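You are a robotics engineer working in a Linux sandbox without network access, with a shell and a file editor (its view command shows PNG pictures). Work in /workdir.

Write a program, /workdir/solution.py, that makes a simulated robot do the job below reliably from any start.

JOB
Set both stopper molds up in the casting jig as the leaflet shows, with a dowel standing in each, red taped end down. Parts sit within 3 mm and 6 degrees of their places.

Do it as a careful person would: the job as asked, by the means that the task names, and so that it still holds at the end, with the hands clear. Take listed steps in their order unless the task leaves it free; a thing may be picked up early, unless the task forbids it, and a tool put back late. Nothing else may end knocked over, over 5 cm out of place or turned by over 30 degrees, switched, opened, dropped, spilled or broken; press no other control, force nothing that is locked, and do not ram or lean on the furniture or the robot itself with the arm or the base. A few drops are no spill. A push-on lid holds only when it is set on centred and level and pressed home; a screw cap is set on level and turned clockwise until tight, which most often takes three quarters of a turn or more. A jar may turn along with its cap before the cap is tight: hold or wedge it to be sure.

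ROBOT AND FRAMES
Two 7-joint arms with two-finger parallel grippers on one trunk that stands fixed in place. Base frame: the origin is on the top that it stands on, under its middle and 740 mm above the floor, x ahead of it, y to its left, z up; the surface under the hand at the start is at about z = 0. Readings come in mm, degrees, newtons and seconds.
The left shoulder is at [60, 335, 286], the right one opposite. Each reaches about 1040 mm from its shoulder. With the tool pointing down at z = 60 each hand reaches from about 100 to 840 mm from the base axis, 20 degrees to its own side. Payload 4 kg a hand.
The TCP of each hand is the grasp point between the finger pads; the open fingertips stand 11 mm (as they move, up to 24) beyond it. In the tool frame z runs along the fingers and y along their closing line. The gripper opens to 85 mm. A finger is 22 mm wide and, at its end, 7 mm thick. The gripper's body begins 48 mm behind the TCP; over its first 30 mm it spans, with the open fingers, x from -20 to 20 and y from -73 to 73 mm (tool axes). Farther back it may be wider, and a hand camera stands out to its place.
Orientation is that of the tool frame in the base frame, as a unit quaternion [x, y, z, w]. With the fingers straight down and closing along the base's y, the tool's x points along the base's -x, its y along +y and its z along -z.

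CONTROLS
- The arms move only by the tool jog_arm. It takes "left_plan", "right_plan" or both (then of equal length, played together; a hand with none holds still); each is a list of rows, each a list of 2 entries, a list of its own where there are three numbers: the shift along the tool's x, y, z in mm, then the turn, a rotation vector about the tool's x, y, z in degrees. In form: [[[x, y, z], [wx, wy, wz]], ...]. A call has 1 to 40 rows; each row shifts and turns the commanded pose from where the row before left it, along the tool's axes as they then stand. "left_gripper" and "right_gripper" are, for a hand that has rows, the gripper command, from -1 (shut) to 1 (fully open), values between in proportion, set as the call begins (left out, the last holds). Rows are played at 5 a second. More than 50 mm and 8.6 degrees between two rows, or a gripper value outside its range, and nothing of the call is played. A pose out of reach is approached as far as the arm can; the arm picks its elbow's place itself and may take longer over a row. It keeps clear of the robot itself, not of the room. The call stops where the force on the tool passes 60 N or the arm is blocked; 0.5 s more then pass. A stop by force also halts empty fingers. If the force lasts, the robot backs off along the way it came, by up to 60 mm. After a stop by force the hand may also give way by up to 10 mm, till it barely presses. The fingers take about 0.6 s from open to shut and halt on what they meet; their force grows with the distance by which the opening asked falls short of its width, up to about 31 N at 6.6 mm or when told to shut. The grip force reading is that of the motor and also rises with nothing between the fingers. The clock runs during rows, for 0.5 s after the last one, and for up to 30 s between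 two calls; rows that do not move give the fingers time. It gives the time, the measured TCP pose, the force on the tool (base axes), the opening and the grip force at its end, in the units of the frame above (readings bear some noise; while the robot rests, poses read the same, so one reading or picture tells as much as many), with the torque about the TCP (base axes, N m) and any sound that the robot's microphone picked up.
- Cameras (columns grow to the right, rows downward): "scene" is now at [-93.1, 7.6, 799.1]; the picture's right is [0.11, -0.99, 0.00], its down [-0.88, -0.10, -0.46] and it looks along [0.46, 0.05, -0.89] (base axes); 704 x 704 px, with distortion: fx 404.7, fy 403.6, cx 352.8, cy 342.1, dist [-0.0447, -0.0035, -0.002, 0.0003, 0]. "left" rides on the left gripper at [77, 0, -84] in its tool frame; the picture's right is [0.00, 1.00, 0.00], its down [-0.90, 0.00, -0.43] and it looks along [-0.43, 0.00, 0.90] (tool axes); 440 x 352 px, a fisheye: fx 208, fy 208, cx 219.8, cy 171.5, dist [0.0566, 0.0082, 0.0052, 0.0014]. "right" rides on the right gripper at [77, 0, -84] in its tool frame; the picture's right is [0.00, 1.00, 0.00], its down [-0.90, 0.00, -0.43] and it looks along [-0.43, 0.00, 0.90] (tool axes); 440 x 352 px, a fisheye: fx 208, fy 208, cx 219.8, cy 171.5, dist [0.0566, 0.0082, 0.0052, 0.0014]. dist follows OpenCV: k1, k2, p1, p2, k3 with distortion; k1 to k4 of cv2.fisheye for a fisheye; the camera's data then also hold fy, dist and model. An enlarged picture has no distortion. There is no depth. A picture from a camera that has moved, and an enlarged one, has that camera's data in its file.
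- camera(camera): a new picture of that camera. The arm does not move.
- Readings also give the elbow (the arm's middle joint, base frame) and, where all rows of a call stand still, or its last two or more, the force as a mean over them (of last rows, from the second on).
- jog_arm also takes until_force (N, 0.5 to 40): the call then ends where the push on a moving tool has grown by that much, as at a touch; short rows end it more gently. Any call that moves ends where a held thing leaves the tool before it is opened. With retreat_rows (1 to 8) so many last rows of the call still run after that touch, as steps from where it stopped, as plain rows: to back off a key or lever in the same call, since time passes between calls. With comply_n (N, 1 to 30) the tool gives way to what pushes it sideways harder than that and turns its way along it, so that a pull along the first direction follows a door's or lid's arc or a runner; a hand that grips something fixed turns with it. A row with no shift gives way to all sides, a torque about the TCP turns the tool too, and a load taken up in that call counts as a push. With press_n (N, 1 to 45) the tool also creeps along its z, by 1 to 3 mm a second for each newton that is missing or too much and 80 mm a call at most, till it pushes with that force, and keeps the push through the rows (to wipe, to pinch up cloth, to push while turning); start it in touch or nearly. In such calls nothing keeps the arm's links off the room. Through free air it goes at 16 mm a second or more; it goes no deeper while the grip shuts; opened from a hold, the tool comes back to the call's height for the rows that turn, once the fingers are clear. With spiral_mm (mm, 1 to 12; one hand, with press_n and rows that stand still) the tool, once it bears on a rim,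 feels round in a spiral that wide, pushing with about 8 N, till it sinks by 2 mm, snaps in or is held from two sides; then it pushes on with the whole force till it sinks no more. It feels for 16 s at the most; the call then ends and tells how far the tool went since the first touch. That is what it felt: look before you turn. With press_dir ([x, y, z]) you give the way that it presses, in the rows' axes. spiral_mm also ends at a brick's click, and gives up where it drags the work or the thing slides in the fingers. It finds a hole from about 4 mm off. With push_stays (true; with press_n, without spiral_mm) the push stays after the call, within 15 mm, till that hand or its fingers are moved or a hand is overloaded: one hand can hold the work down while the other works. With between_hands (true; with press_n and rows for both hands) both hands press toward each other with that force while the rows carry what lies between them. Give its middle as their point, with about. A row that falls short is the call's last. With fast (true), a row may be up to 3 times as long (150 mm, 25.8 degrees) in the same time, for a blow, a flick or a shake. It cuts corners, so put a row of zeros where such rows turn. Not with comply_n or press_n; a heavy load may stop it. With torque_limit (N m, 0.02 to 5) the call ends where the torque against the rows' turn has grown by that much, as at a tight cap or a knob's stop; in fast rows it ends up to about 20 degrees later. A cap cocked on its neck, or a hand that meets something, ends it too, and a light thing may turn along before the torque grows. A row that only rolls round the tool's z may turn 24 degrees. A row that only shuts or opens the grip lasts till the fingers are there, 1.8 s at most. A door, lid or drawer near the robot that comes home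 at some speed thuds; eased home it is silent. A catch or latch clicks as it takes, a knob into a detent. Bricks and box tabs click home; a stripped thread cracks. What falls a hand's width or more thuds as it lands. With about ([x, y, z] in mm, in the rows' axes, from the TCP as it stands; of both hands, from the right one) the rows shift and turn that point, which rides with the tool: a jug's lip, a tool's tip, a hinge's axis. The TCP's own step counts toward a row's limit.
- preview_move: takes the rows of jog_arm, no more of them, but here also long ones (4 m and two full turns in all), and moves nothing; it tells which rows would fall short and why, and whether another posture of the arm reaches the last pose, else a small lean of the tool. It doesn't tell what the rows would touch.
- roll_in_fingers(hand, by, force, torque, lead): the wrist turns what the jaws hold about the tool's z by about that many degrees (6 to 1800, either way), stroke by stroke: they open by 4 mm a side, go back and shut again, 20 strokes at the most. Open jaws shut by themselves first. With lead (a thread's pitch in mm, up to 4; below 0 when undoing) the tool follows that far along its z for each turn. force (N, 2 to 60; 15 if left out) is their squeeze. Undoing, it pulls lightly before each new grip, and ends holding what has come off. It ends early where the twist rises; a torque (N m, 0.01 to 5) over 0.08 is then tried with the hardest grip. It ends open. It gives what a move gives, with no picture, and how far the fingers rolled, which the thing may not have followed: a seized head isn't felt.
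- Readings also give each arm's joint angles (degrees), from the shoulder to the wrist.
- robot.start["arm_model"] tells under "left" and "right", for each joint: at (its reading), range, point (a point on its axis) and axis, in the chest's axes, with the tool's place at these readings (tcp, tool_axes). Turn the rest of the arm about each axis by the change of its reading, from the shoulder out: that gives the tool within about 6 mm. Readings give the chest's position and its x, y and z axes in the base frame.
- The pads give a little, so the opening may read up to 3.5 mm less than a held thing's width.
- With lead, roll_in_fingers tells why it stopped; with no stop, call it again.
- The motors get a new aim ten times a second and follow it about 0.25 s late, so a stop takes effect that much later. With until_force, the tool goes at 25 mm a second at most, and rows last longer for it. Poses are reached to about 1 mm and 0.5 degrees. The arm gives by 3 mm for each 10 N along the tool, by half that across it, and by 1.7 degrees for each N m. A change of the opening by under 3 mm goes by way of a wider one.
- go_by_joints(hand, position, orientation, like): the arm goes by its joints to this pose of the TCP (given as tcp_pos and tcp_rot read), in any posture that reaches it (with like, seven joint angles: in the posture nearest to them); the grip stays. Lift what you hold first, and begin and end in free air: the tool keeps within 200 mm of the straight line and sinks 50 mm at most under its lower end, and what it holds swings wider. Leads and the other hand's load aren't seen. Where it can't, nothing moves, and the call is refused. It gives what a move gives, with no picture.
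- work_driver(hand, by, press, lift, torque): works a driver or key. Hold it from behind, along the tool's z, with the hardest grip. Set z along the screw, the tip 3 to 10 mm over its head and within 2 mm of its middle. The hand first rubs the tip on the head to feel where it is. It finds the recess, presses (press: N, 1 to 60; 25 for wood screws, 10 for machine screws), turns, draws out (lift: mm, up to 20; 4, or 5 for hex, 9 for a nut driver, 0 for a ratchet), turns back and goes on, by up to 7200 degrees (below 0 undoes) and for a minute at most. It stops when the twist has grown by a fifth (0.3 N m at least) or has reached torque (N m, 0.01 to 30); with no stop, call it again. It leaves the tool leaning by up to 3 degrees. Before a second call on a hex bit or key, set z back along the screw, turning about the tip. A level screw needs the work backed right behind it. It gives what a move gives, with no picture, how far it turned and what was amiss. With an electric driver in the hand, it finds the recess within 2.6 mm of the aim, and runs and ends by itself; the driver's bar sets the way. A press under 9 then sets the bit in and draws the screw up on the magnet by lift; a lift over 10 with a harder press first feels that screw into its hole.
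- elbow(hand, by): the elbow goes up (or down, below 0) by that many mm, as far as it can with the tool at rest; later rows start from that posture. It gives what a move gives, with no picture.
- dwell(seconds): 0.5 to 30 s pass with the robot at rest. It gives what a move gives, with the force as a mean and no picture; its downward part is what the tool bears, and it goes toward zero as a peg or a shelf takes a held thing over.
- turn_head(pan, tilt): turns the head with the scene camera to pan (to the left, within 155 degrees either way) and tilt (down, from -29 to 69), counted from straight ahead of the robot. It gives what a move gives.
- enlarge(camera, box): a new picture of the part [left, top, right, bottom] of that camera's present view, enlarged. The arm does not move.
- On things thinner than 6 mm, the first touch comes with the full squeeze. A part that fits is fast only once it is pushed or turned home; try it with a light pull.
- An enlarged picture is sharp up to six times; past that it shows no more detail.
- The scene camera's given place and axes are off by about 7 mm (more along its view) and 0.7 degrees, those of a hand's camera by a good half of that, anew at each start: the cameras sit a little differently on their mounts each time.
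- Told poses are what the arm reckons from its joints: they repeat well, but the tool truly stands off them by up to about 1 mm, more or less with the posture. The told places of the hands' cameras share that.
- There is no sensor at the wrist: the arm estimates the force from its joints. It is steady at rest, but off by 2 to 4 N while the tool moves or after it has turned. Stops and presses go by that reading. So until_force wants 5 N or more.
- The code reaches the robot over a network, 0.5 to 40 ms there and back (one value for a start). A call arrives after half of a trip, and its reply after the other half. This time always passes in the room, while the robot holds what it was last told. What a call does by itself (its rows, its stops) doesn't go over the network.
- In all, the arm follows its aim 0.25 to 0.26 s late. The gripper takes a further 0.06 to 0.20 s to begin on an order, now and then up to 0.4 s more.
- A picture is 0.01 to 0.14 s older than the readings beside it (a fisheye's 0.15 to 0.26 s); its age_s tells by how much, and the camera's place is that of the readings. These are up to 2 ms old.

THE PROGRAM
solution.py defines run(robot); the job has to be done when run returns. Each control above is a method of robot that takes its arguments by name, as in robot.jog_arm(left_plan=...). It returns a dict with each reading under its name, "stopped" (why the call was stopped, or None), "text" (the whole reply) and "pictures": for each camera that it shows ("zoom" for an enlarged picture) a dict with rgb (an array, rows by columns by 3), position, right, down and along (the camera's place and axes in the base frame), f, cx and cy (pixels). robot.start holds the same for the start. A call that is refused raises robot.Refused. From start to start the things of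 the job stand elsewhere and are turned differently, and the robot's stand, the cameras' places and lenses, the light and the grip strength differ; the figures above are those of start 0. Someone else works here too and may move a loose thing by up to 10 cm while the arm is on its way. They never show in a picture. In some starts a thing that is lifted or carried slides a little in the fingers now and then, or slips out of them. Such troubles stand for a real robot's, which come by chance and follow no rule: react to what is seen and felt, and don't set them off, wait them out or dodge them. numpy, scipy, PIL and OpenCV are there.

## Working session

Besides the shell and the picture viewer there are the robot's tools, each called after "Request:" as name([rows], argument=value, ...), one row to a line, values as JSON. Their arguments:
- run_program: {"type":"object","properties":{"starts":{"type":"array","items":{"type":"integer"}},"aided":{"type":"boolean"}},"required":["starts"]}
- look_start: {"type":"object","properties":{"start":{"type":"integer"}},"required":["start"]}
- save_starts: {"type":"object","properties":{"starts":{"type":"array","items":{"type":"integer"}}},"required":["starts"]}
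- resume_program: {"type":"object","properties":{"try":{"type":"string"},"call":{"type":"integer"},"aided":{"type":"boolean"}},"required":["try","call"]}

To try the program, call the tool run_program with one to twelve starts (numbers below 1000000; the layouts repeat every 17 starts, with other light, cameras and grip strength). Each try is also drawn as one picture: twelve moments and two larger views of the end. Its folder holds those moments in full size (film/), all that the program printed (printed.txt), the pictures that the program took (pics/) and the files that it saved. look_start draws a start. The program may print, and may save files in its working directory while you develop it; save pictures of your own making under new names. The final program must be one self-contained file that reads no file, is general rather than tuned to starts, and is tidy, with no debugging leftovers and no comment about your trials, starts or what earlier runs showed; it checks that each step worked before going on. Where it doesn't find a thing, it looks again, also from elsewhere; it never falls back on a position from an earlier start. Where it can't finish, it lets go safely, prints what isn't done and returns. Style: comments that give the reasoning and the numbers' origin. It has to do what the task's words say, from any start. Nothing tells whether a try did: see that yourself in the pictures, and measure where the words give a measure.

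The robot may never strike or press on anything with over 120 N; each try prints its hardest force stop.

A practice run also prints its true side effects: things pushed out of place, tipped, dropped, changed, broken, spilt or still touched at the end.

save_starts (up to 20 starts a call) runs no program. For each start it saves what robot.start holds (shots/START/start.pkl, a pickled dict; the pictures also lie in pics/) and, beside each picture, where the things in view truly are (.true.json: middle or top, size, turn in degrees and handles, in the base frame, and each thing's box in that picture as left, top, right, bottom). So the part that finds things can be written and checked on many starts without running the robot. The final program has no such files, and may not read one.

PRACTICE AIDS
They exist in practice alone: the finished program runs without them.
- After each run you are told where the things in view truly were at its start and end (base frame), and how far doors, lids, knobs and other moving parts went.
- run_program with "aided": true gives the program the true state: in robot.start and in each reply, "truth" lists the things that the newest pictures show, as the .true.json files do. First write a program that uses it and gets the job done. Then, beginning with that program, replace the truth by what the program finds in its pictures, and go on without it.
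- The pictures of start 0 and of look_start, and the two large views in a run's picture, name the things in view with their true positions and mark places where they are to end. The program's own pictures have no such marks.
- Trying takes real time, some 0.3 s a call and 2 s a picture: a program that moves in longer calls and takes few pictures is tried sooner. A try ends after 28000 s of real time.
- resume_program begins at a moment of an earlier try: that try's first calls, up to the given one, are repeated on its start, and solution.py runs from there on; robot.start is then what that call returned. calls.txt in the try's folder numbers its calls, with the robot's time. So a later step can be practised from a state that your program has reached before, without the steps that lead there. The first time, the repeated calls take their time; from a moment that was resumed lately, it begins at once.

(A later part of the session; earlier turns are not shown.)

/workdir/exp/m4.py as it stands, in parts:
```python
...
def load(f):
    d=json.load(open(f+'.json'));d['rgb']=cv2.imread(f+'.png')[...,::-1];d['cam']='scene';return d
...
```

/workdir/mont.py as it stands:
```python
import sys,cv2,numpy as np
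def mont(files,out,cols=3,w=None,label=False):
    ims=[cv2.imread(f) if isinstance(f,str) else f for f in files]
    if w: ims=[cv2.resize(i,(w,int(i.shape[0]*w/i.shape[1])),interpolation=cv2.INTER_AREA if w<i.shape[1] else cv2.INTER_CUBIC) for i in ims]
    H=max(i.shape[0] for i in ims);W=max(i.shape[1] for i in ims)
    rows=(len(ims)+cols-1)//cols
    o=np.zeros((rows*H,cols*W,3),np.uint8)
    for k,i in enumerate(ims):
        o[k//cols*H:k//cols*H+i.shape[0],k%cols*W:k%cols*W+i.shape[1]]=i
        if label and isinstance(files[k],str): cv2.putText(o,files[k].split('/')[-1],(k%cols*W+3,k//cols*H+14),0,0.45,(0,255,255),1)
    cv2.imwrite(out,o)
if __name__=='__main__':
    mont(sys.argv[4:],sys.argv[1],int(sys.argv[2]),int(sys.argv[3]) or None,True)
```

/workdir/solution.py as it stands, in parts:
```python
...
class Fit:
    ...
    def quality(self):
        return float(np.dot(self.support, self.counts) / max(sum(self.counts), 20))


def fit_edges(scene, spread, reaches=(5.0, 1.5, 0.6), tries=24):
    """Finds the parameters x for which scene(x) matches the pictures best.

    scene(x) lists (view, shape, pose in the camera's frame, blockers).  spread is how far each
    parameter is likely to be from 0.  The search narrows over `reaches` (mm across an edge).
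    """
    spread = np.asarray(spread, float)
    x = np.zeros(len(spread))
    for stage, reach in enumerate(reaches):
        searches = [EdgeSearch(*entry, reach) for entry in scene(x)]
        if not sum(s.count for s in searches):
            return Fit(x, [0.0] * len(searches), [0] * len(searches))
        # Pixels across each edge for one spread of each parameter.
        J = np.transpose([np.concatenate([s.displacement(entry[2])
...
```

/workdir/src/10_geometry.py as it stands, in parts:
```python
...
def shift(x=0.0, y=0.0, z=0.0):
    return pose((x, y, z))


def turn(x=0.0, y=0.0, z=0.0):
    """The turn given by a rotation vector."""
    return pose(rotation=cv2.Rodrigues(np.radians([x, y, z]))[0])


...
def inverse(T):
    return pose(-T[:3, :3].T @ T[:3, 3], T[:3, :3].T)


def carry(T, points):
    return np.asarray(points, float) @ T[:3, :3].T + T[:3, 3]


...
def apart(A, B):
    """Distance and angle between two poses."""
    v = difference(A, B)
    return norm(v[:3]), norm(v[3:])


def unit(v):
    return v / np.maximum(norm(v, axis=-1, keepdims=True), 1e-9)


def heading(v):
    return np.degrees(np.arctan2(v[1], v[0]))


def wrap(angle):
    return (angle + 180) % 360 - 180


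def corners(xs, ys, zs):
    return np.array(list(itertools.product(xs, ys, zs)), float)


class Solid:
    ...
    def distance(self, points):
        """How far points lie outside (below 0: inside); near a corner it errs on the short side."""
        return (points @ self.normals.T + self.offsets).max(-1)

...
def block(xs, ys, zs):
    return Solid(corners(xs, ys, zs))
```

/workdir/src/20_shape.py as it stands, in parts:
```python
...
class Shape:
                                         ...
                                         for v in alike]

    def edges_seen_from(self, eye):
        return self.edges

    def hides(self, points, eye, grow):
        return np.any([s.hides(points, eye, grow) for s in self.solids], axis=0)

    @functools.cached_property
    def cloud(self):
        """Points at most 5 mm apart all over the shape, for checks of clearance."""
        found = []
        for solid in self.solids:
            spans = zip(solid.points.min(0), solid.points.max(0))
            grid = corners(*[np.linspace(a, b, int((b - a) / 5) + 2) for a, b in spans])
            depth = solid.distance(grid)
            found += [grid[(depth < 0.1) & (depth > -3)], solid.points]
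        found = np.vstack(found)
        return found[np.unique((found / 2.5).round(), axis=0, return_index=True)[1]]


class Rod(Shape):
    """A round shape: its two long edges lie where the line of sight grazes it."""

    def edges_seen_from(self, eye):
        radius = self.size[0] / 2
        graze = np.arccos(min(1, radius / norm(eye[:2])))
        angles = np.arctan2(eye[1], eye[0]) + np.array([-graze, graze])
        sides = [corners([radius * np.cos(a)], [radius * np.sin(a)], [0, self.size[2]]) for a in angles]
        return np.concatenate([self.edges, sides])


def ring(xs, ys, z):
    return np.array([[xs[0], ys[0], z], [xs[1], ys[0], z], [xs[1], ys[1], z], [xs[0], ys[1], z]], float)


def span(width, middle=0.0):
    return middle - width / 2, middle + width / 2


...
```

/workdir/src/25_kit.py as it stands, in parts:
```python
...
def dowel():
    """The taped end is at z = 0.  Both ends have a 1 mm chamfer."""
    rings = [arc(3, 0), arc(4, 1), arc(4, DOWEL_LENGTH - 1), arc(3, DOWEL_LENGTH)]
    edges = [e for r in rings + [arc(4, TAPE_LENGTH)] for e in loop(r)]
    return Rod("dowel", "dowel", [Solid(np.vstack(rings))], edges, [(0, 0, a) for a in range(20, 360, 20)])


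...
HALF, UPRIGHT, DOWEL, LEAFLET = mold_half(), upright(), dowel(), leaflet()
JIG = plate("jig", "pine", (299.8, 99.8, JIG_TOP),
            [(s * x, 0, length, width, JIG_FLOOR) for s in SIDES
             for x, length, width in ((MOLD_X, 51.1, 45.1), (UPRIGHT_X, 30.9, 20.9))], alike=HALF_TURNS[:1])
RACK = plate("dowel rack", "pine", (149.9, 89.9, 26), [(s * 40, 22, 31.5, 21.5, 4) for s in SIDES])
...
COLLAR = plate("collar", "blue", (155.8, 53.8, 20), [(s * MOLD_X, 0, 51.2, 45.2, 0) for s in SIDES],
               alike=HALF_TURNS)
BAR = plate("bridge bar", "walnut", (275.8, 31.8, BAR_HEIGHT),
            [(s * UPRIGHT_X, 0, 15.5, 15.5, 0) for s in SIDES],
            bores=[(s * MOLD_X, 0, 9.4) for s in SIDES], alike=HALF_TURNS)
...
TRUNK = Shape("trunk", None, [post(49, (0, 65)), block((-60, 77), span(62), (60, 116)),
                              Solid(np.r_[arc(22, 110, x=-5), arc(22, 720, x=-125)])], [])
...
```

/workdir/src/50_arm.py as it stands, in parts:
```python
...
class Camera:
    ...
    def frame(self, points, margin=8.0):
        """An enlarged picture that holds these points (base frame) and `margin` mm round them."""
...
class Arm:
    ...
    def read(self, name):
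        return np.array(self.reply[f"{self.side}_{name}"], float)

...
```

View /tmp/a.png

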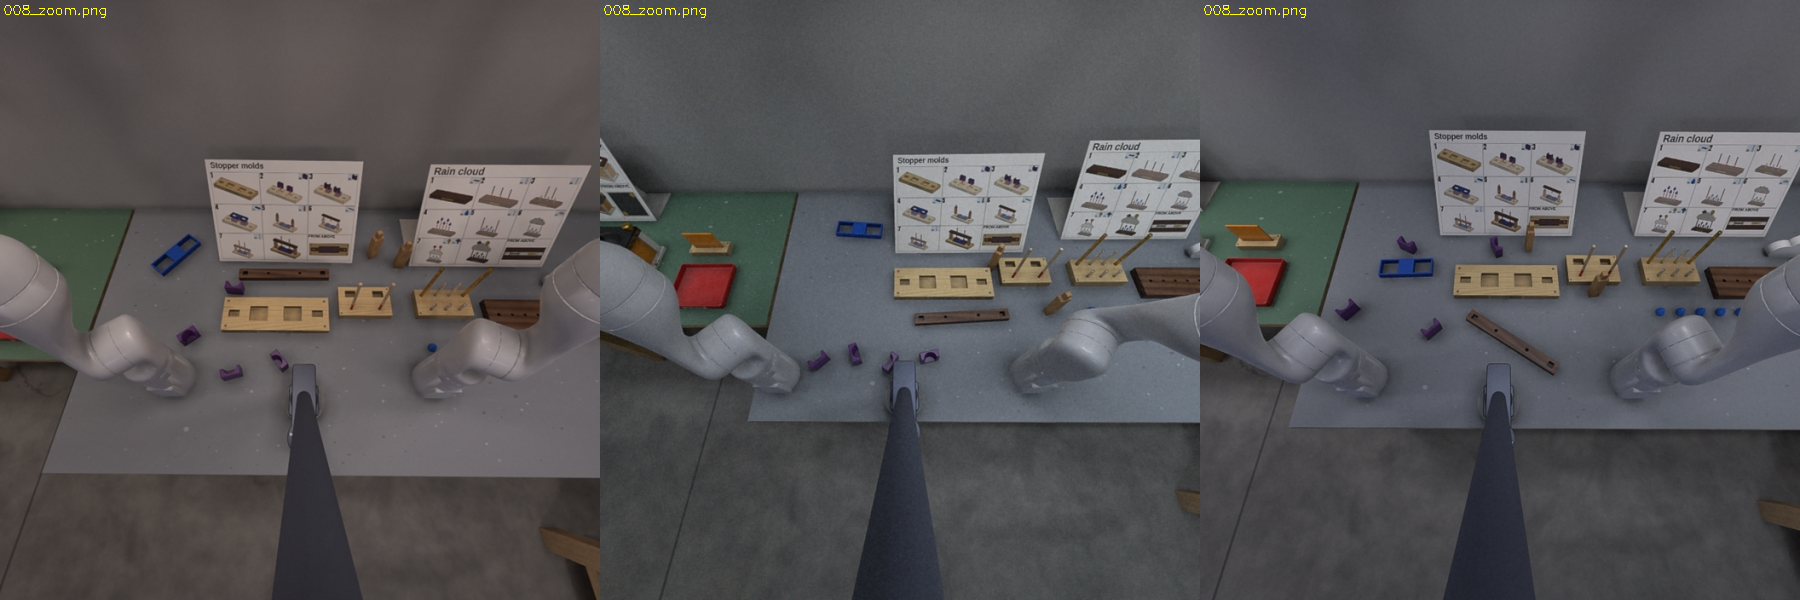

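```bash
cd /workdir && python - <<'E'
import re
def sub(f,a,b):
    s=open(f).read(); assert s.count(a)==1,(f,a,s.count(a)); open(f,'w').write(s.replace(a,b))
sub('src/25_kit.py','for a in range(20, 360, 20)])','for a in range(30, 360, 30)])')
sub('src/20_shape.py','''

class Rod(Shape):''','''
    @functools.cached_property
    def rests(self):
        """The different ways in which it can lie on a level top, with its middle over the origin.

        The first is the right way up.  Nothing stays standing that is over 7 times as high as wide.
        """
        found = []
        for v in ((0, 0), (90, 0), (-90, 0), (0, 90), (0, -90), (180, 0)):
            size = np.abs(carry(turn(*v), self.size))
            known = [(other @ s)[2, :3] for other in found for s in self.symmetries]
            if size[2] < 7 * size[:2].min() and not any(np.allclose(turn(*v)[2, :3], k) for k in known):
                found.append(shift(z=size[2] / 2) @ turn(*v) @ shift(*-self.middle))
        return found


class Rod(Shape):''')
sub('src/20_shape.py','''

def ring(xs''','''

@dataclass(eq=False)
class Thing:
    """A shape at a pose in the base frame."""
    shape: Shape
    pose: np.ndarray

    @property
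    def middle(self):
        return carry(self.pose, self.shape.middle)

    @property
    def points(self):
        return carry(self.pose, self.shape.points)

    def moved(self, v):
        """Shifted by v[:3], and turned by v[3:] about its middle."""
        return Thing(self.shape, moved(self.pose @ shift(*self.shape.middle), v) @ shift(*-self.shape.middle))


def ring(xs''')
E
cat > src/30_view.py <<'E'
# ---------------------------------------------------------------------------
# Pictures.
# ---------------------------------------------------------------------------

# Hue (from, to; degrees) and least saturation of the materials, once the table is made grey:
# the measured ranges with some room.  The sheen on top faces is what sets the low saturations.
COLOURS = {
    "purple": (255, 310, 0.14),
    "blue": (205, 245, 0.35),
    "walnut": (-15, 34, 0.10),
    "oak": (18, 40, 0.25),
    "pine": (25, 52, 0.22),
    "dowel": (-20, 52, 0.17),
    "red": (-25, 18, 0.45),
    "not green": (-165, 70, 0.25),
}
WOODS = ("walnut", "oak", "pine", "dowel")


class View:
    """An enlarged picture, which has no distortion, with the camera that took it."""

    def __init__(self, picture, camera):
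        self.camera = camera
        self.rgb = picture["rgb"].astype(np.float32)
        self.size = np.array(self.rgb.shape[1::-1])
        self.f, self.centre = picture["f"], np.array([picture["cx"], picture["cy"]])
        self.told = told_pose(picture)
        self._likeness = {}

    @property
    def pose(self):
        return self.told @ self.camera.correction

    def pixels(self, points):
        """Where points given in the camera's frame appear."""
        return points[..., :2] / np.maximum(points[..., 2:], 5) * self.f + self.centre

    def shows(self, points, border=0):
        uv = self.pixels(points)
        return (points[..., 2] > 10) & ((uv >= border) & (uv <= self.size - 1 - border)).all(-1)

    def rays(self, uv):
        uv = (np.asarray(uv, float) - self.centre) / self.f
        return unit(np.concatenate([uv, np.ones(uv.shape[:-1] + (1,))], -1) @ self.pose[:3, :3].T)

    def at_height(self, uv, z):
        """The points of height z that lie behind these pixels."""
        rays, eye = self.rays(uv), self.pose[:3, 3]
        return eye + rays * (z - eye[2]) / np.minimum(rays[..., 2:], -0.01)

    def mask(self, things, zoom=1.0, corner=(0, 0), size=None):
        """1 where the things appear; zoom, corner and size make it a scaled cut from the picture."""
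        mask = np.zeros(self.size[::-1] if size is None else (size, size), np.uint8)
        to_camera = inverse(self.pose)
        for thing in things:
            T = to_camera @ thing.pose
            for solid in thing.shape.solids:
                points = carry(T, solid.points)
                if points[:, 2].max() > 5:
                    uv = (self.pixels(points) - corner) * zoom
                    cv2.fillConvexPoly(mask, cv2.convexHull((uv * 16).astype(np.int32)), 1, shift=4)
        return mask

    @functools.cached_property
    def hsv(self):
        balanced = cv2.GaussianBlur(self.rgb, (0, 0), 0.8) * self.camera.grey.mean() / self.camera.grey
        return cv2.cvtColor(balanced.astype(np.float32), cv2.COLOR_RGB2HSV)

    def likeness(self, colour):
        """For each pixel, 0 to 1: how much it looks like that material."""
        if colour not in self._likeness:
            hue, saturation, value = np.moveaxis(self.hsv, 2, 0)
            if colour == "paper":
                # Paper is a third brighter than the table or more; the closing fills in its print.
                likeness = (ndimage.grey_closing(value, 25) / self.camera.grey.mean() - 1.1) * 5
            else:
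                low, high, least = COLOURS[colour]
                within = (high - low) / 2 - np.abs(wrap(hue - (low + high) / 2))
                # Near black, grain alone looks saturated.
                saturation = saturation * value / (value + 8)
                likeness = (within / 8 + 0.5).clip(0, 1) * ((saturation / least - 1) * 2 + 0.5).clip(0, 1)
            self._likeness[colour] = likeness.clip(0, 1).astype(np.float32)
        return self._likeness[colour]


def told_pose(picture):
    axes = np.c_[picture["right"], picture["down"], picture["along"]]
    return pose(picture["position"], Rotation.from_matrix(axes).as_matrix())


def grown(mask, pixels):
    return cv2.dilate(mask.astype(np.uint8), np.ones((2 * pixels + 1,) * 2, np.uint8)) > 0


def sample(image, uv):
    uv = uv.astype(np.float32)
    return cv2.remap(image, uv[..., 0], uv[..., 1], cv2.INTER_LINEAR, borderMode=cv2.BORDER_REPLICATE)


E
cat > src/40_fit.py <<'E'
# ---------------------------------------------------------------------------
# Fitting shapes to the edges in pictures.
# ---------------------------------------------------------------------------

def in_front(view, thing, others):
    """Those of the others that may hide some of the thing, judged by the balls that hold them."""
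    def ball(t):
        way, radius = t.middle - view.pose[:3, 3], norm(t.shape.size) / 2
        return unit(way), norm(way), radius, np.arcsin(radius / norm(way)) if radius < norm(way) else np.pi

    way, far, radius, angle = ball(thing)
    return [other for other, (w, f, r, a) in zip(others, map(ball, others))
            if f - r < far + radius and np.arccos(np.clip(w @ way, -1, 1)) < a + angle]


def hidden(view, points, others, grow):
    eye = view.pose[:3, 3]
    found = np.zeros(len(points), bool)
    for other in others:
        B = inverse(other.pose)
        found |= other.shape.hides(carry(B, points), carry(B, eye), grow)
    return found


def visible_samples(view, thing, others, spacing):
    """Points (in the thing's frame) `spacing` pixels apart on its edges in view, and their directions."""
    T = inverse(view.pose) @ thing.pose
    eye = inverse(T)[:3, 3]
    edges = thing.shape.edges_seen_from(eye)
    edges = edges[(carry(T, edges)[..., 2] > 10).all(1)]
    ends = view.pixels(carry(T, edges))
    lengths = norm(ends[:, 1] - ends[:, 0], axis=1)
    along = np.arange(spacing / 2, lengths.sum(), spacing)
    index = np.searchsorted(np.cumsum(lengths), along)
    back = (np.cumsum(lengths)[index] - along) / lengths[index]
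    ways = edges[index, 1] - edges[index, 0]
    points = edges[index, 1] - back[:, None] * ways
    keep = view.shows(carry(T, points), border=4)
    # An edge lies on its own shape, which is shrunk a little for the test; other things are grown,
    # since their places are less sure and their own edges would mislead.
    keep[keep] = ~thing.shape.hides(points[keep], eye, -0.15)
    keep[keep] = ~hidden(view, carry(thing.pose, points[keep]), in_front(view, thing, others), 0.3)
    return points[keep], unit(ways[keep])


class EdgeSearch:
    """For each sample on a thing's edges: the picture's edges that lie across it, and their merit."""

    KEPT = 6

    def __init__(self, view, thing, others, reach_mm):
        self.view, self.to_camera = view, inverse(view.pose)
        points, ways = visible_samples(view, thing, others, spacing=5)
        self.count = min(len(points), 500)
        some = np.linspace(0, len(points) - 1, self.count).astype(int)
        self.points, self.weight = points[some], len(points) / max(self.count, 1)
        T = self.to_camera @ thing.pose
        self.uv = view.pixels(carry(T, self.points))
        tangent = unit(view.pixels(carry(T, self.points + 0.1 * ways[some])) - self.uv)
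        self.normal = tangent[:, ::-1] * [1, -1]
        self.scale = view.f / carry(T, self.points)[:, 2]
        self.offsets, self.merits = np.zeros((2, self.count, self.KEPT))
        self.outline = np.zeros(self.count, bool)
        if self.count:
            reach = int(np.clip(reach_mm * np.median(self.scale), 4, 90)) + 3
            self._scan(thing, tangent, np.arange(-reach, reach + 1.0))

    def _scan(self, thing, tangent, steps):
        lines = self.uv[:, None] + steps[:, None] * self.normal[:, None]
        strips = [lines + k * tangent[:, None] for k in range(-3, 4)]
        tone = np.mean([sample(self.view.rgb, s) for s in strips], axis=0)
        own = np.mean([sample(self.view.likeness(thing.shape.colour), s) for s in strips[1::2]], axis=0)
        slope = norm(ndimage.gaussian_filter1d(tone, 0.9, axis=1, order=1), axis=2)
        before, after = np.roll(slope, 1, 1), np.roll(slope, -1, 1)
        # Set against the brightness, an edge in shadow counts nearly as much as one in light.
        # Grain reaches about 0.01 on that scale; edges that are far stronger all count the same.
        strength = slope / (tone.mean(2) + 40)
        merit = strength ** 2 / (strength ** 2 + 0.03 ** 2) * ((slope >= before) & (slope > after))
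        merit[:, :3] = merit[:, -3:] = 0
        # The thing's colour has to lie on the side where the thing is, and rather not on the other.
        mask = self.view.mask([thing]).astype(np.float32)
        inside = [sample(mask, (self.uv + k * self.normal)[:, None]) > 0.5 for k in (-2.5, 2.5)]
        for covered, k in zip(inside, (3, -3)):
            beside = np.roll(own, k, 1)
            merit *= np.where(covered, 0.15 + 0.85 * beside, 1 - 0.6 * beside)
        self.outline = (inside[0] != inside[1])[:, 0]
        fraction = (0.5 * (after - before) / np.maximum(2 * slope - before - after, 1e-9)).clip(-1, 1)
        best = np.argsort(-merit, axis=1)[:, :self.KEPT]
        self.offsets = np.take_along_axis(steps + fraction, best, 1)
        self.merits = np.take_along_axis(merit, best, 1)

    def displacement(self, thing):
        uv = self.view.pixels(carry(self.to_camera @ thing.pose, self.points))
        return ((uv - self.uv) * self.normal).sum(1)


@dataclass
class Fit:
    x: np.ndarray       # the parameters found
    quality: list       # for each thing in each view, 0 to 1: how much of its outline lies on edges
    evidence: list      # and its samples that lie on edges, less what chance alone would give


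def fit_edges(scene, spread, reaches, tries=24):
    """Finds the parameters x for which scene(x) matches the pictures best.

    scene(x) lists (view, thing, things that may hide it).  spread is how far each parameter is
    likely to be from 0.  The search narrows over `reaches` (mm across an edge).
    """
    spread = np.asarray(spread, float)
    x = np.zeros(len(spread))
    for stage, reach in enumerate(reaches):
        searches = [EdgeSearch(*entry, reach) for entry in scene(x)]
        if not sum(s.count for s in searches):
            return Fit(x, [0.0] * len(searches), [0.0] * len(searches))
        # Pixels across each edge for one spread of each parameter.
        J = np.transpose([np.concatenate([s.displacement(entry[1])
                                          for s, entry in zip(searches, scene(x + 0.01 * step))]) / 0.01
                          for step in np.diag(spread)])
        offsets, merits, scale = (np.concatenate([getattr(s, key) for s in searches])
                                  for key in ("offsets", "merits", "scale"))
        # Several beginnings, so that an edge does not settle for its neighbour.
        u = np.random.default_rng(0).normal(size=(1 if stage else tries, len(x)))
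        u[0] = 0
        for share in np.geomspace(0.3, 0.02, 9):
            blur = np.maximum(share * reach * scale, 0.7)
            for _ in range(2):
                misses = offsets - (u @ J.T)[..., None]
                pull = merits * np.exp(-0.5 * (misses / blur[:, None]) ** 2)
                total = pull.sum(2)
                # Neighbouring samples share their errors: four of them count as one.
                trust = 0.25 / ((total + 0.15) * blur ** 2)
                normal = (J.T * (trust * total)[:, None]) @ J + np.eye(len(x))
                gradient = (trust * (pull * misses).sum(2)) @ J - (u + x / spread)
                u += np.linalg.solve(normal, gradient[..., None])[..., 0]
        best = np.argmax(0.25 * np.log(total + 0.15).sum(1) - 0.5 * ((u + x / spread) ** 2).sum(1))
        x = x + u[best] * spread
    met = ((np.abs(misses[best]) < 1.5) * (merits / 0.3).clip(0, 1)).max(1)
    pieces = list(zip(searches, np.split(met, np.cumsum([s.count for s in searches])[:-1])))
    return Fit(x, [m[s.outline].sum() / max(s.outline.sum(), 20) for s, m in pieces],
               [s.weight * (m - 0.35).sum() for s, m in pieces])


E
cat > src/45_find.py <<'E'
# ---------------------------------------------------------------------------
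# Finding things in pictures.
# ---------------------------------------------------------------------------

def colour_evidence(view, colour, others):
    """For each pixel, from 1 (a thing of that colour shows here) to -1 (none can be here)."""
    evidence = 2 * view.likeness(colour) - 1
    # The leaflets show all the parts' colours, and the robot is as white as they are.
    alike = [t for t in others if colour == "paper" or t.shape.colour in (colour, "paper")
             or (t.shape.colour in WOODS and colour in WOODS)]
    evidence = np.where(grown(view.mask(alike), 2), evidence.clip(None, 0), evidence)
    # What lies behind a known thing is not ruled out, only less likely than what can be seen.
    hiding = view.mask([t for t in others if t.shape is not LEAFLET])
    return np.where(hiding, evidence.clip(-0.1), evidence).astype(np.float32)


def attitudes(shape, rests):
    """Each way of resting at each heading, in steps that move the ends by a third of the width."""
    step = np.clip(np.degrees(0.66 * np.median(shape.size) / shape.size.max()), 2, 12)
    found = []
    for rest in rests:
        same_again = sum(np.allclose((rest @ s)[2, :3], rest[2, :3]) for s in shape.symmetries)
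        found += [turn(z=yaw) @ rest for yaw in np.arange(0, 360 / same_again, step)]
    return found


def match_outlines(view, shape, poses, evidence, uv, reach):
    """Slides the shape's outline in each pose within `reach` pixels of uv: (score, thing), best first."""
    def over(pixel, T):
        return Thing(shape, shift(*view.at_height(pixel, carry(T, shape.middle)[2])[:2]) @ T)

    middle = carry(inverse(view.pose), over(uv, poses[0]).middle)
    scale = view.f * norm(middle) / max(middle[2], 50) ** 2
    zoom = min(1.0, 14 / (scale * np.median(shape.size)))
    half, room = int(0.6 * zoom * scale * norm(shape.size)) + 2, int(zoom * reach) + 1
    warp = np.c_[np.eye(2) * zoom, half + room - np.asarray(uv) * zoom]
    window = cv2.warpAffine(cv2.GaussianBlur(evidence, (0, 0), 0.4 / zoom), warp,
                            (2 * (half + room) + 1,) * 2, borderValue=-0.1)
    found = []
    for T in poses:
        stamp = view.mask([over(uv, T)], 2 * zoom, uv - (half + 0.25) / zoom, 4 * half + 2)
        stamp = cv2.resize(stamp.astype(np.float32), None, fx=0.5, fy=0.5, interpolation=cv2.INTER_AREA)
        _, score, _, at = cv2.minMaxLoc(cv2.matchTemplate(window, stamp, cv2.TM_CCORR))
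        found.append((score / zoom ** 2, over(uv + (np.array(at) - room) / zoom, T)))
    return sorted(found, key=lambda entry: -entry[0])


def mismatch(thing, other):
    """Distance and angle between two poses of one shape, at their least over its symmetries."""
    if isinstance(thing.shape, Rod):
        angle = np.degrees(np.arccos(np.clip(thing.pose[:3, 2] @ other.pose[:3, 2], -1, 1)))
    else:
        angle = min(apart(thing.pose @ s, other.pose)[1] for s in thing.shape.symmetries)
    return norm(thing.middle - other.middle), angle


def guess(view, shape, rests, others):
    """For each patch of the shape's colour that nothing known explains, the poses that might.

    The patch that the shape fills best comes first.
    """
    evidence = colour_evidence(view, shape.colour, others)
    poses, found = attitudes(shape, rests), []
    left = evidence > 0
    for _ in range(12):
        count, labels, stats, centres = cv2.connectedComponentsWithStats(left.astype(np.uint8))
        spots = view.at_height(np.nan_to_num(centres), 0)
        least = 0.25 * np.prod(np.sort(shape.size)[::2]) * (view.f / norm(spots - view.pose[:3, 3], axis=1)) ** 2
        patches = [k for k in range(1, count) if stats[k, 4] > least[k]
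                   and (shape is LEAFLET or WORK_AREA.distance(spots[k]) < 0)]
        if not patches:
            break
        k = max(patches, key=lambda k: stats[k, 4])
        best = match_outlines(view, shape, poses[::2], evidence, centres[k], stats[k, 2:4].max() / 2)[0][1]
        # Perspective changes across the picture, so the match is made again round the first find.
        uv = view.pixels(carry(inverse(view.pose), best.middle))
        matches = match_outlines(view, shape, poses, evidence, uv, np.sqrt(stats[k, 4]) / 2)
        score, best = matches[0]
        covered = view.mask([best]) > 0
        spilt = (grown(covered, 4) & left & ~grown(covered, 1)).sum()
        if score > 0.25 * covered.sum():
            poses_left = [t for s, t in matches if s > 0.8 * score]
            distinct = []
            for thing in poses_left:
                if len(distinct) < 10 and all(mismatch(thing, d)[1] > 20 for d in distinct):
                    distinct.append(thing)
            found.append(((score - spilt) / covered.sum(), distinct))
            evidence[covered] = evidence[covered].clip(None, 0)
            left &= ~grown(covered, 2)
        else:
            left &= labels != k
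    return [things for _, things in sorted(found, key=lambda entry: -entry[0])]


@dataclass
class Sighting:
    thing: Thing
    quality: float      # 0 to 1: how much of its outline lies on edges
    filled: float       # 0 to 1: how much of what should show of it has its colour
    evidence: float

    @property
    def sure(self):
        return self.quality > 0.55 and self.filled > 0.7


def filled(view, thing, others):
    showing = (view.mask([thing]) > 0)
    points = carry(thing.pose, thing.shape.cloud)
    points = points[view.shows(carry(inverse(view.pose), points))]
    points = points[~hidden(view, points, in_front(view, thing, others), 1.0)]
    if len(points) < 10:
        return 0.0
    uv = view.pixels(carry(inverse(view.pose), points))[None]
    inner = sample((~grown(~showing, 1)).astype(np.float32), uv)
    return float((sample(view.likeness(thing.shape.colour), uv) * inner).sum() / max(inner.sum(), 5))


def refine(view, thing, others, spread, reach):
    """Fits the thing to one picture; spread is how far it may be off (3 shifts, 3 turns)."""
    fit = fit_edges(lambda x: [(view, thing.moved(x), others)], spread, np.geomspace(reach, 0.8, 3))
    thing = thing.moved(fit.x)
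    return Sighting(thing, fit.quality[0], filled(view, thing, others), fit.evidence[0])


E
cat >> src/25_kit.py <<'E'
E
python - <<'E'
s=open('/workdir/src/25_kit.py').read().rstrip('\n')
s+='\n# The part of the table that the hands reach, and a little more.\nWORK_AREA = block((-100, 750), span(1300), span(10))\n\n\n'
open('/workdir/src/25_kit.py','w').write(s)
E
cat > exp/dev.py <<'E'
import glob,pickle,time,sys,json
for _f in sorted(glob.glob('/workdir/src/[0-9]*.py')): exec(compile(open(_f).read(),_f,'exec'))
sys.path.insert(0,'/workdir')
from mont import mont
np.set_printoptions(precision=2,suppress=True,linewidth=170)
class Cam:
    def __init__(s,grey=(100,100,100)): s.correction=np.eye(4);s.grey=np.array(grey,float)
def overlay(view,things,others=(),gain=1.5,up=1,col=(0,255,0)):
    im=np.ascontiguousarray(np.clip(view.rgb[...,::-1]*gain,0,255).astype(np.uint8))
    if up>1: im=cv2.resize(im,None,fx=up,fy=up,interpolation=cv2.INTER_CUBIC)
    for t in things:
        if not len(t.shape.edges):
            m=cv2.resize(view.mask([t]),im.shape[1::-1],interpolation=cv2.INTER_NEAREST);cv2.drawContours(im,cv2.findContours(m,cv2.RETR_LIST,cv2.CHAIN_APPROX_NONE)[0],-1,(0,200,255),1);continue
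        P,_=visible_samples(view,t,[o for o in others if o is not t],5)
        for u in view.pixels(carry(inverse(view.pose)@t.pose,P)): cv2.circle(im,tuple((((u+.5)*up-.5)*16).round().astype(int)),10,col,-1,cv2.LINE_AA,4)
    return im
def loadpic(f):
    f=f[:-4] if f.endswith('.png') else f
    d=json.load(open(f+'.json'));d['rgb']=cv2.imread(f+'.png')[...,::-1];return d
SH={'mold half':HALF,'mold collar':COLLAR,'upright':UPRIGHT,'bridge bar':BAR,'taped dowel':DOWEL}
def truth(st):
    th=json.load(open(f'/workdir/shots/{st%17}/pics/000_scene.true.json'))['things'];out=[]
    for t in th:
        if t['name'] in SH: out.append(Thing(SH[t['name']],shift(*t['centre'][:2],t['foot_top_z'][0])@turn(z=t['yaw'])))
    d=np.mean([t.pose[:3,3] for t in out if t.shape is DOWEL],0)
    return out+[Thing(JIG,shift(d[0]-15,d[1]+255)@turn(z=-90)),Thing(RACK,shift(d[0]+25,d[1])@turn(z=-90))]
def desc(t): return f"{t.shape.name} {t.middle.round(1)} yaw {heading(t.pose[:3,0]):.1f} up {t.pose[2,:3].round(2)}"
E
cat > exp/f1.py <<'E'
exec(open('/workdir/exp/dev.py').read())
ims=[]
for st in (0,5,15):
    cam=Cam();w=View(loadpic(f'runs/006_start{st}/pics/008_zoom'),cam)
    px=sample(w.rgb,w.pixels(carry(inverse(w.pose),corners(range(100,500,10),range(-450,450,10),[0])))[None])[0]
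    px=px[np.ptp(px,axis=1)<.25*px.max(1)];cam.grey=np.median(px/px.mean(1,keepdims=True),0)*np.median(px);print(st,cam.grey)
    known=[Thing(TRUNK,np.eye(4))]
    for sh,n,v in((LEAFLET,3,w),(JIG,1,w),(RACK,1,w),(COLLAR,1,w),(HALF,4,w),(BAR,1,w),(UPRIGHT,2,w)):
        t0=time.time();G=guess(v,sh,sh.rests[:1] if sh in(LEAFLET,JIG,RACK) else sh.rests,known);t1=time.time()
        print(' ',sh.name,len(G),f'{t1-t0:.2f}s')
        for g in G[:n+1]:
            z=w if sh is LEAFLET else View(loadpic(f'runs/006_start{st}/pics/{"009" if g[0].middle[1]>0 else "010"}_zoom'),cam)
            S=[refine(z,t,known,[6,6,2,.3,.3,6] if sh is not LEAFLET else [15,15,2,.3,.3,6],10 if sh is not LEAFLET else 40) for t in g];S.sort(key=lambda s:-s.evidence);s=S[0]
            print('     ',desc(s.thing),f'q{s.quality:.2f} f{s.filled:.2f}',[int(x.evidence) for x in S],min([np.round(mismatch(s.thing,t),1).tolist() for t in truth(st) if t.shape is sh] or [0]))
            if s.sure: known.append(s.thing)
    ims.append(overlay(w,known,known)[120:520])
cv2.imwrite('/tmp/a.png',np.vstack(ims))
E
python exp/f1.py
```

```text
0 [86.63 89.82 98.24]
  leaflet 3 0.23s
      leaflet [616.7 -13.2 134.5] yaw -90.4 up [-0. -0.  1.] q0.99 f1.00 [75, 75, 24, 6, -4] 0
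      leaflet [ 618.1 -642.1  130.4] yaw -88.8 up [-0.01  0.    1.  ] q0.97 f0.91 [61, 48, 7, 3, 0] 0
      leaflet [438.1 906.1 131.4] yaw 58.4 up [ 0. -0.  1.] q0.46 f0.72 [8, 3, 1, 0] 0
  jig 2 0.12s
      jig [345.6 -12.8  11.7] yaw 89.8 up [ 0.   -0.01  1.  ] q0.94 f0.97 [201] [12.9, 0.3]
      jig [ 385.7 -394.2   12.6] yaw 92.8 up [-0. -0.  1.] q0.42 f0.77 [28] [377.6, 2.9]
  dowel rack 2 0.16s
      dowel rack [ 384.8 -488.9   13.3] yaw 89.7 up [0. 0. 1.] q0.51 f0.96 [50, 46, 26, 23] [214.1, 179.7]
      dowel rack [ 385.4 -267.4   11.8] yaw -90.1 up [-0.  0.  1.] q0.88 f0.96 [94, 71, 24, 17, 15, 6] [12.9, 0.1]
  collar 1 0.07s
      collar [393.4 285.4  10. ] yaw 92.1 up [ 0. -0.  1.] q1.00 f0.99 [120] [13.9, 0.2]
  mold half 4 0.49s
      mold half [467.6 290.9  22.5] yaw -117.1 up [-0.  0.  1.] q0.95 f1.00 [29, 25, 24, 24, 16, 13] [14.4, 0.1]
      mold half [250.9 421.9  22.5] yaw -41.6 up [0. 0. 1.] q0.96 f0.99 [38, 37, 30, 23, 23] [13.8, 0.4]
      mold half [195.4 186.4  22.9] yaw -44.5 up [0. 0. 1.] q0.96 f1.00 [44, 44] [13.1, 0.5]
      mold half [460.6  16.8  22.5] yaw -157.7 up [-0. -0.  1.] q0.97 f0.98 [37, 22, 21, 20, 18, 18, 17, 16] [13.5, 0.7]
  bridge bar 1 0.93s
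      bridge bar [167.1 -24.9   8.7] yaw 56.9 up [-0. -0.  1.] q1.00 f0.95 [138, 48] [13.3, 0.2]
  upright 6 1.30s
      upright [ 349.  -475.2   14.9] yaw -67.6 up [-1.  0.  0.] q0.73 f0.98 [36, 27, 18, 17, 15, 13, 11, 8, 2] [214.7, 90.3]
      upright [ 365.  -660.6   15.5] yaw 128.4 up [-1.  0.  0.] q0.52 f0.86 [8, 6, 6, 6, 4, 4, 3, 3, 2, 0] [397.4, 92.3]
      upright [ 312.5 -634.9   61.5] yaw 0.3 up [-0.  0. -1.] q0.56 f0.95 [6, 5, 4, 3, 2, 2, 2, 0, 0, -2] [364.1, 180.0]
5 [94.15 89.1  89.65]
  leaflet 3 0.19s
      leaflet [517.1  49.5 134.2] yaw -91.0 up [-0. -0.  1.] q1.00 f1.00 [75, 75, 24] 0
      leaflet [ 500.3 -629.6  133.8] yaw -90.6 up [ 0. -0.  1.] q0.81 f0.88 [40, 7, 0, -6] 0
      leaflet [381.9 934.9 131.5] yaw 57.1 up [ 0. -0.  1.] q0.70 f0.92 [3, 0] 0
  jig 2 0.14s
      jig [233.8  73.6  12.6] yaw 89.6 up [-0. -0.  1.] q0.96 f0.98 [221] [6.6, 0.4]
      jig [ 272.1 -257.9   10.6] yaw 85.5 up [0. 0. 1.] q0.33 f0.71 [16] [339.9, 4.5]
  dowel rack 2 0.19s
      dowel rack [ 272.7 -181.7   12.4] yaw -90.3 up [0. 0. 1.] q0.90 f0.97 [101, 72, 17, 10] [7.1, 0.3]
      dowel rack [ 272.  -404.    13.3] yaw 89.7 up [0. 0. 1.] q0.53 f0.94 [51, 42, 19, 11] [229.1, 179.7]
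  collar 1 0.04s
      collar [443.7 401.4   9.4] yaw 141.3 up [-0. -0.  1.] q0.99 f0.99 [114, 21] [7.8, 0.7]
  mold half 4 0.47s
      mold half [168.1 307.9  22.8] yaw 126.1 up [ 0. -0.  1.] q1.00 f0.97 [50, 50, 30, 22, 20, 17, 17, 13, 12, 12] [6.2, 0.9]
      mold half [315.8 198.6  22.8] yaw -94.9 up [0. 0. 1.] q0.95 f0.99 [32, 15] [6.5, 0.1]
      mold half [ 68.7 180.   23. ] yaw -74.5 up [-0. -0.  1.] q0.96 f0.96 [41, 12] [5.0, 0.5]
      mold half [99.3 57.9 22.8] yaw 39.3 up [ 0. -0.  1.] q0.96 f0.94 [38, 21, 21, 20, 20, 20, 18, 17, 16] [6.1, 0.7]
  bridge bar 2 0.79s
      bridge bar [368.6  54.2  10. ] yaw 90.1 up [-0. -0.  1.] q1.00 f1.00 [113, 55] [6.9, 0.9]
      bridge bar [ 265.5 -559.3    9.7] yaw 89.6 up [0. 0. 1.] q0.46 f0.69 [17, 4, 4, -4] [629.0, 1.4]
  upright 7 1.44s
      upright [ 444.8 -224.7   61.9] yaw 112.5 up [-0. -0.  1.] q0.98 f0.99 [46, 34, 33, 26, 24, 22, 21, 20, 20, 18] [8.3, 0.5]
      upright [ 406.7 -303.8   61.8] yaw 80.6 up [ 0. -0.  1.] q1.00 f1.00 [48, 45, 37, 31, 28, 28, 20, 19, 18, 18] [8.5, 3.4]
      upright [ 236.3 -390.3   14.7] yaw 154.0 up [-1. -0. -0.] q0.67 f0.95 [33, 26, 20, 11, 8, 6, 5, 2] [203.3, 90.1]
15 [ 92.3   98.25 106.5 ]
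  leaflet 5 0.24s
      leaflet [ 558.8 -188.4  133.3] yaw -89.5 up [0. 0. 1.] q1.00 f0.99 [72, 12, 8, 7, 0] 0
      leaflet [ 615.9 -760.7  133.9] yaw -89.5 up [-0. -0.  1.] q0.98 f0.88 [50, 8, 8, 8, 7, 3] 0
      leaflet [ 750.2 1134.8  131.2] yaw 42.4 up [ 0. -0.  1.] q0.85 f0.95 [13, 0] 0
      leaflet [342.8 760.1 131.2] yaw 79.7 up [ 0. -0.  1.] q0.43 f0.67 [3] 0
  jig 2 0.09s
      jig [ 341.6 -128.2   10.1] yaw 90.2 up [ 0. -0.  1.] q0.98 f0.98 [202] [10.7, 0.2]
      jig [ 389.5 -458.7   11.9] yaw 93.1 up [-0. -0.  1.] q0.34 f0.74 [30] [343.0, 3.1]
  dowel rack 3 0.16s
      dowel rack [ 382.8 -607.2   13.6] yaw 90.0 up [0. 0. 1.] q0.59 f0.96 [55, 43, 26, 15] [232.4, 180.0]
      dowel rack [ 381.2 -383.    13.2] yaw -89.9 up [0. 0. 1.] q0.94 f0.95 [97, 77, 28, 27] [10.1, 0.2]
  collar 1 0.05s
      collar [554.4 143.8   7.9] yaw 85.4 up [-0. -0.  1.] q0.99 f0.98 [101, 26] [11.7, 0.4]
  mold half 4 0.51s
      mold half [117.5 124.3  22.7] yaw -159.9 up [-0. -0.  1.] q0.96 f0.97 [46, 33, 30, 26, 26, 26, 19, 17, 15, 13] [10.8, 0.1]
      mold half [100.2 220.1  22.5] yaw -47.4 up [-0.  0.  1.] q0.92 f1.00 [38] [12.2, 0.6]
      mold half [110.6 -73.7  22.6] yaw 103.5 up [-0. -0.  1.] q0.88 f0.89 [34, 24, 22, 20, 19, 15] [9.4, 0.5]
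      mold half [93.7 29.4 22.8] yaw -32.6 up [0. 0. 1.] q0.96 f0.91 [25, 12, 11, 10, 10, 10, 9, 7, 7, 7] [10.2, 0.6]
  bridge bar 4 1.16s
      bridge bar [ 230.3 -175.2    9.2] yaw 93.4 up [ 0. -0.  1.] q1.00 f0.95 [129, 81] [9.6, 0.4]
      bridge bar [389.8 591.3   9.6] yaw 23.2 up [-0.  0.  1.] q0.30 f0.84 [0, -6] [777.1, 69.8]
  upright 1 0.37s
      upright [ 249.8 -437.5   61.7] yaw 106.4 up [-0. -0.  1.] q0.94 f0.99 [44, 30, 28, 26, 26, 22, 20] [8.7, 0.4]
```

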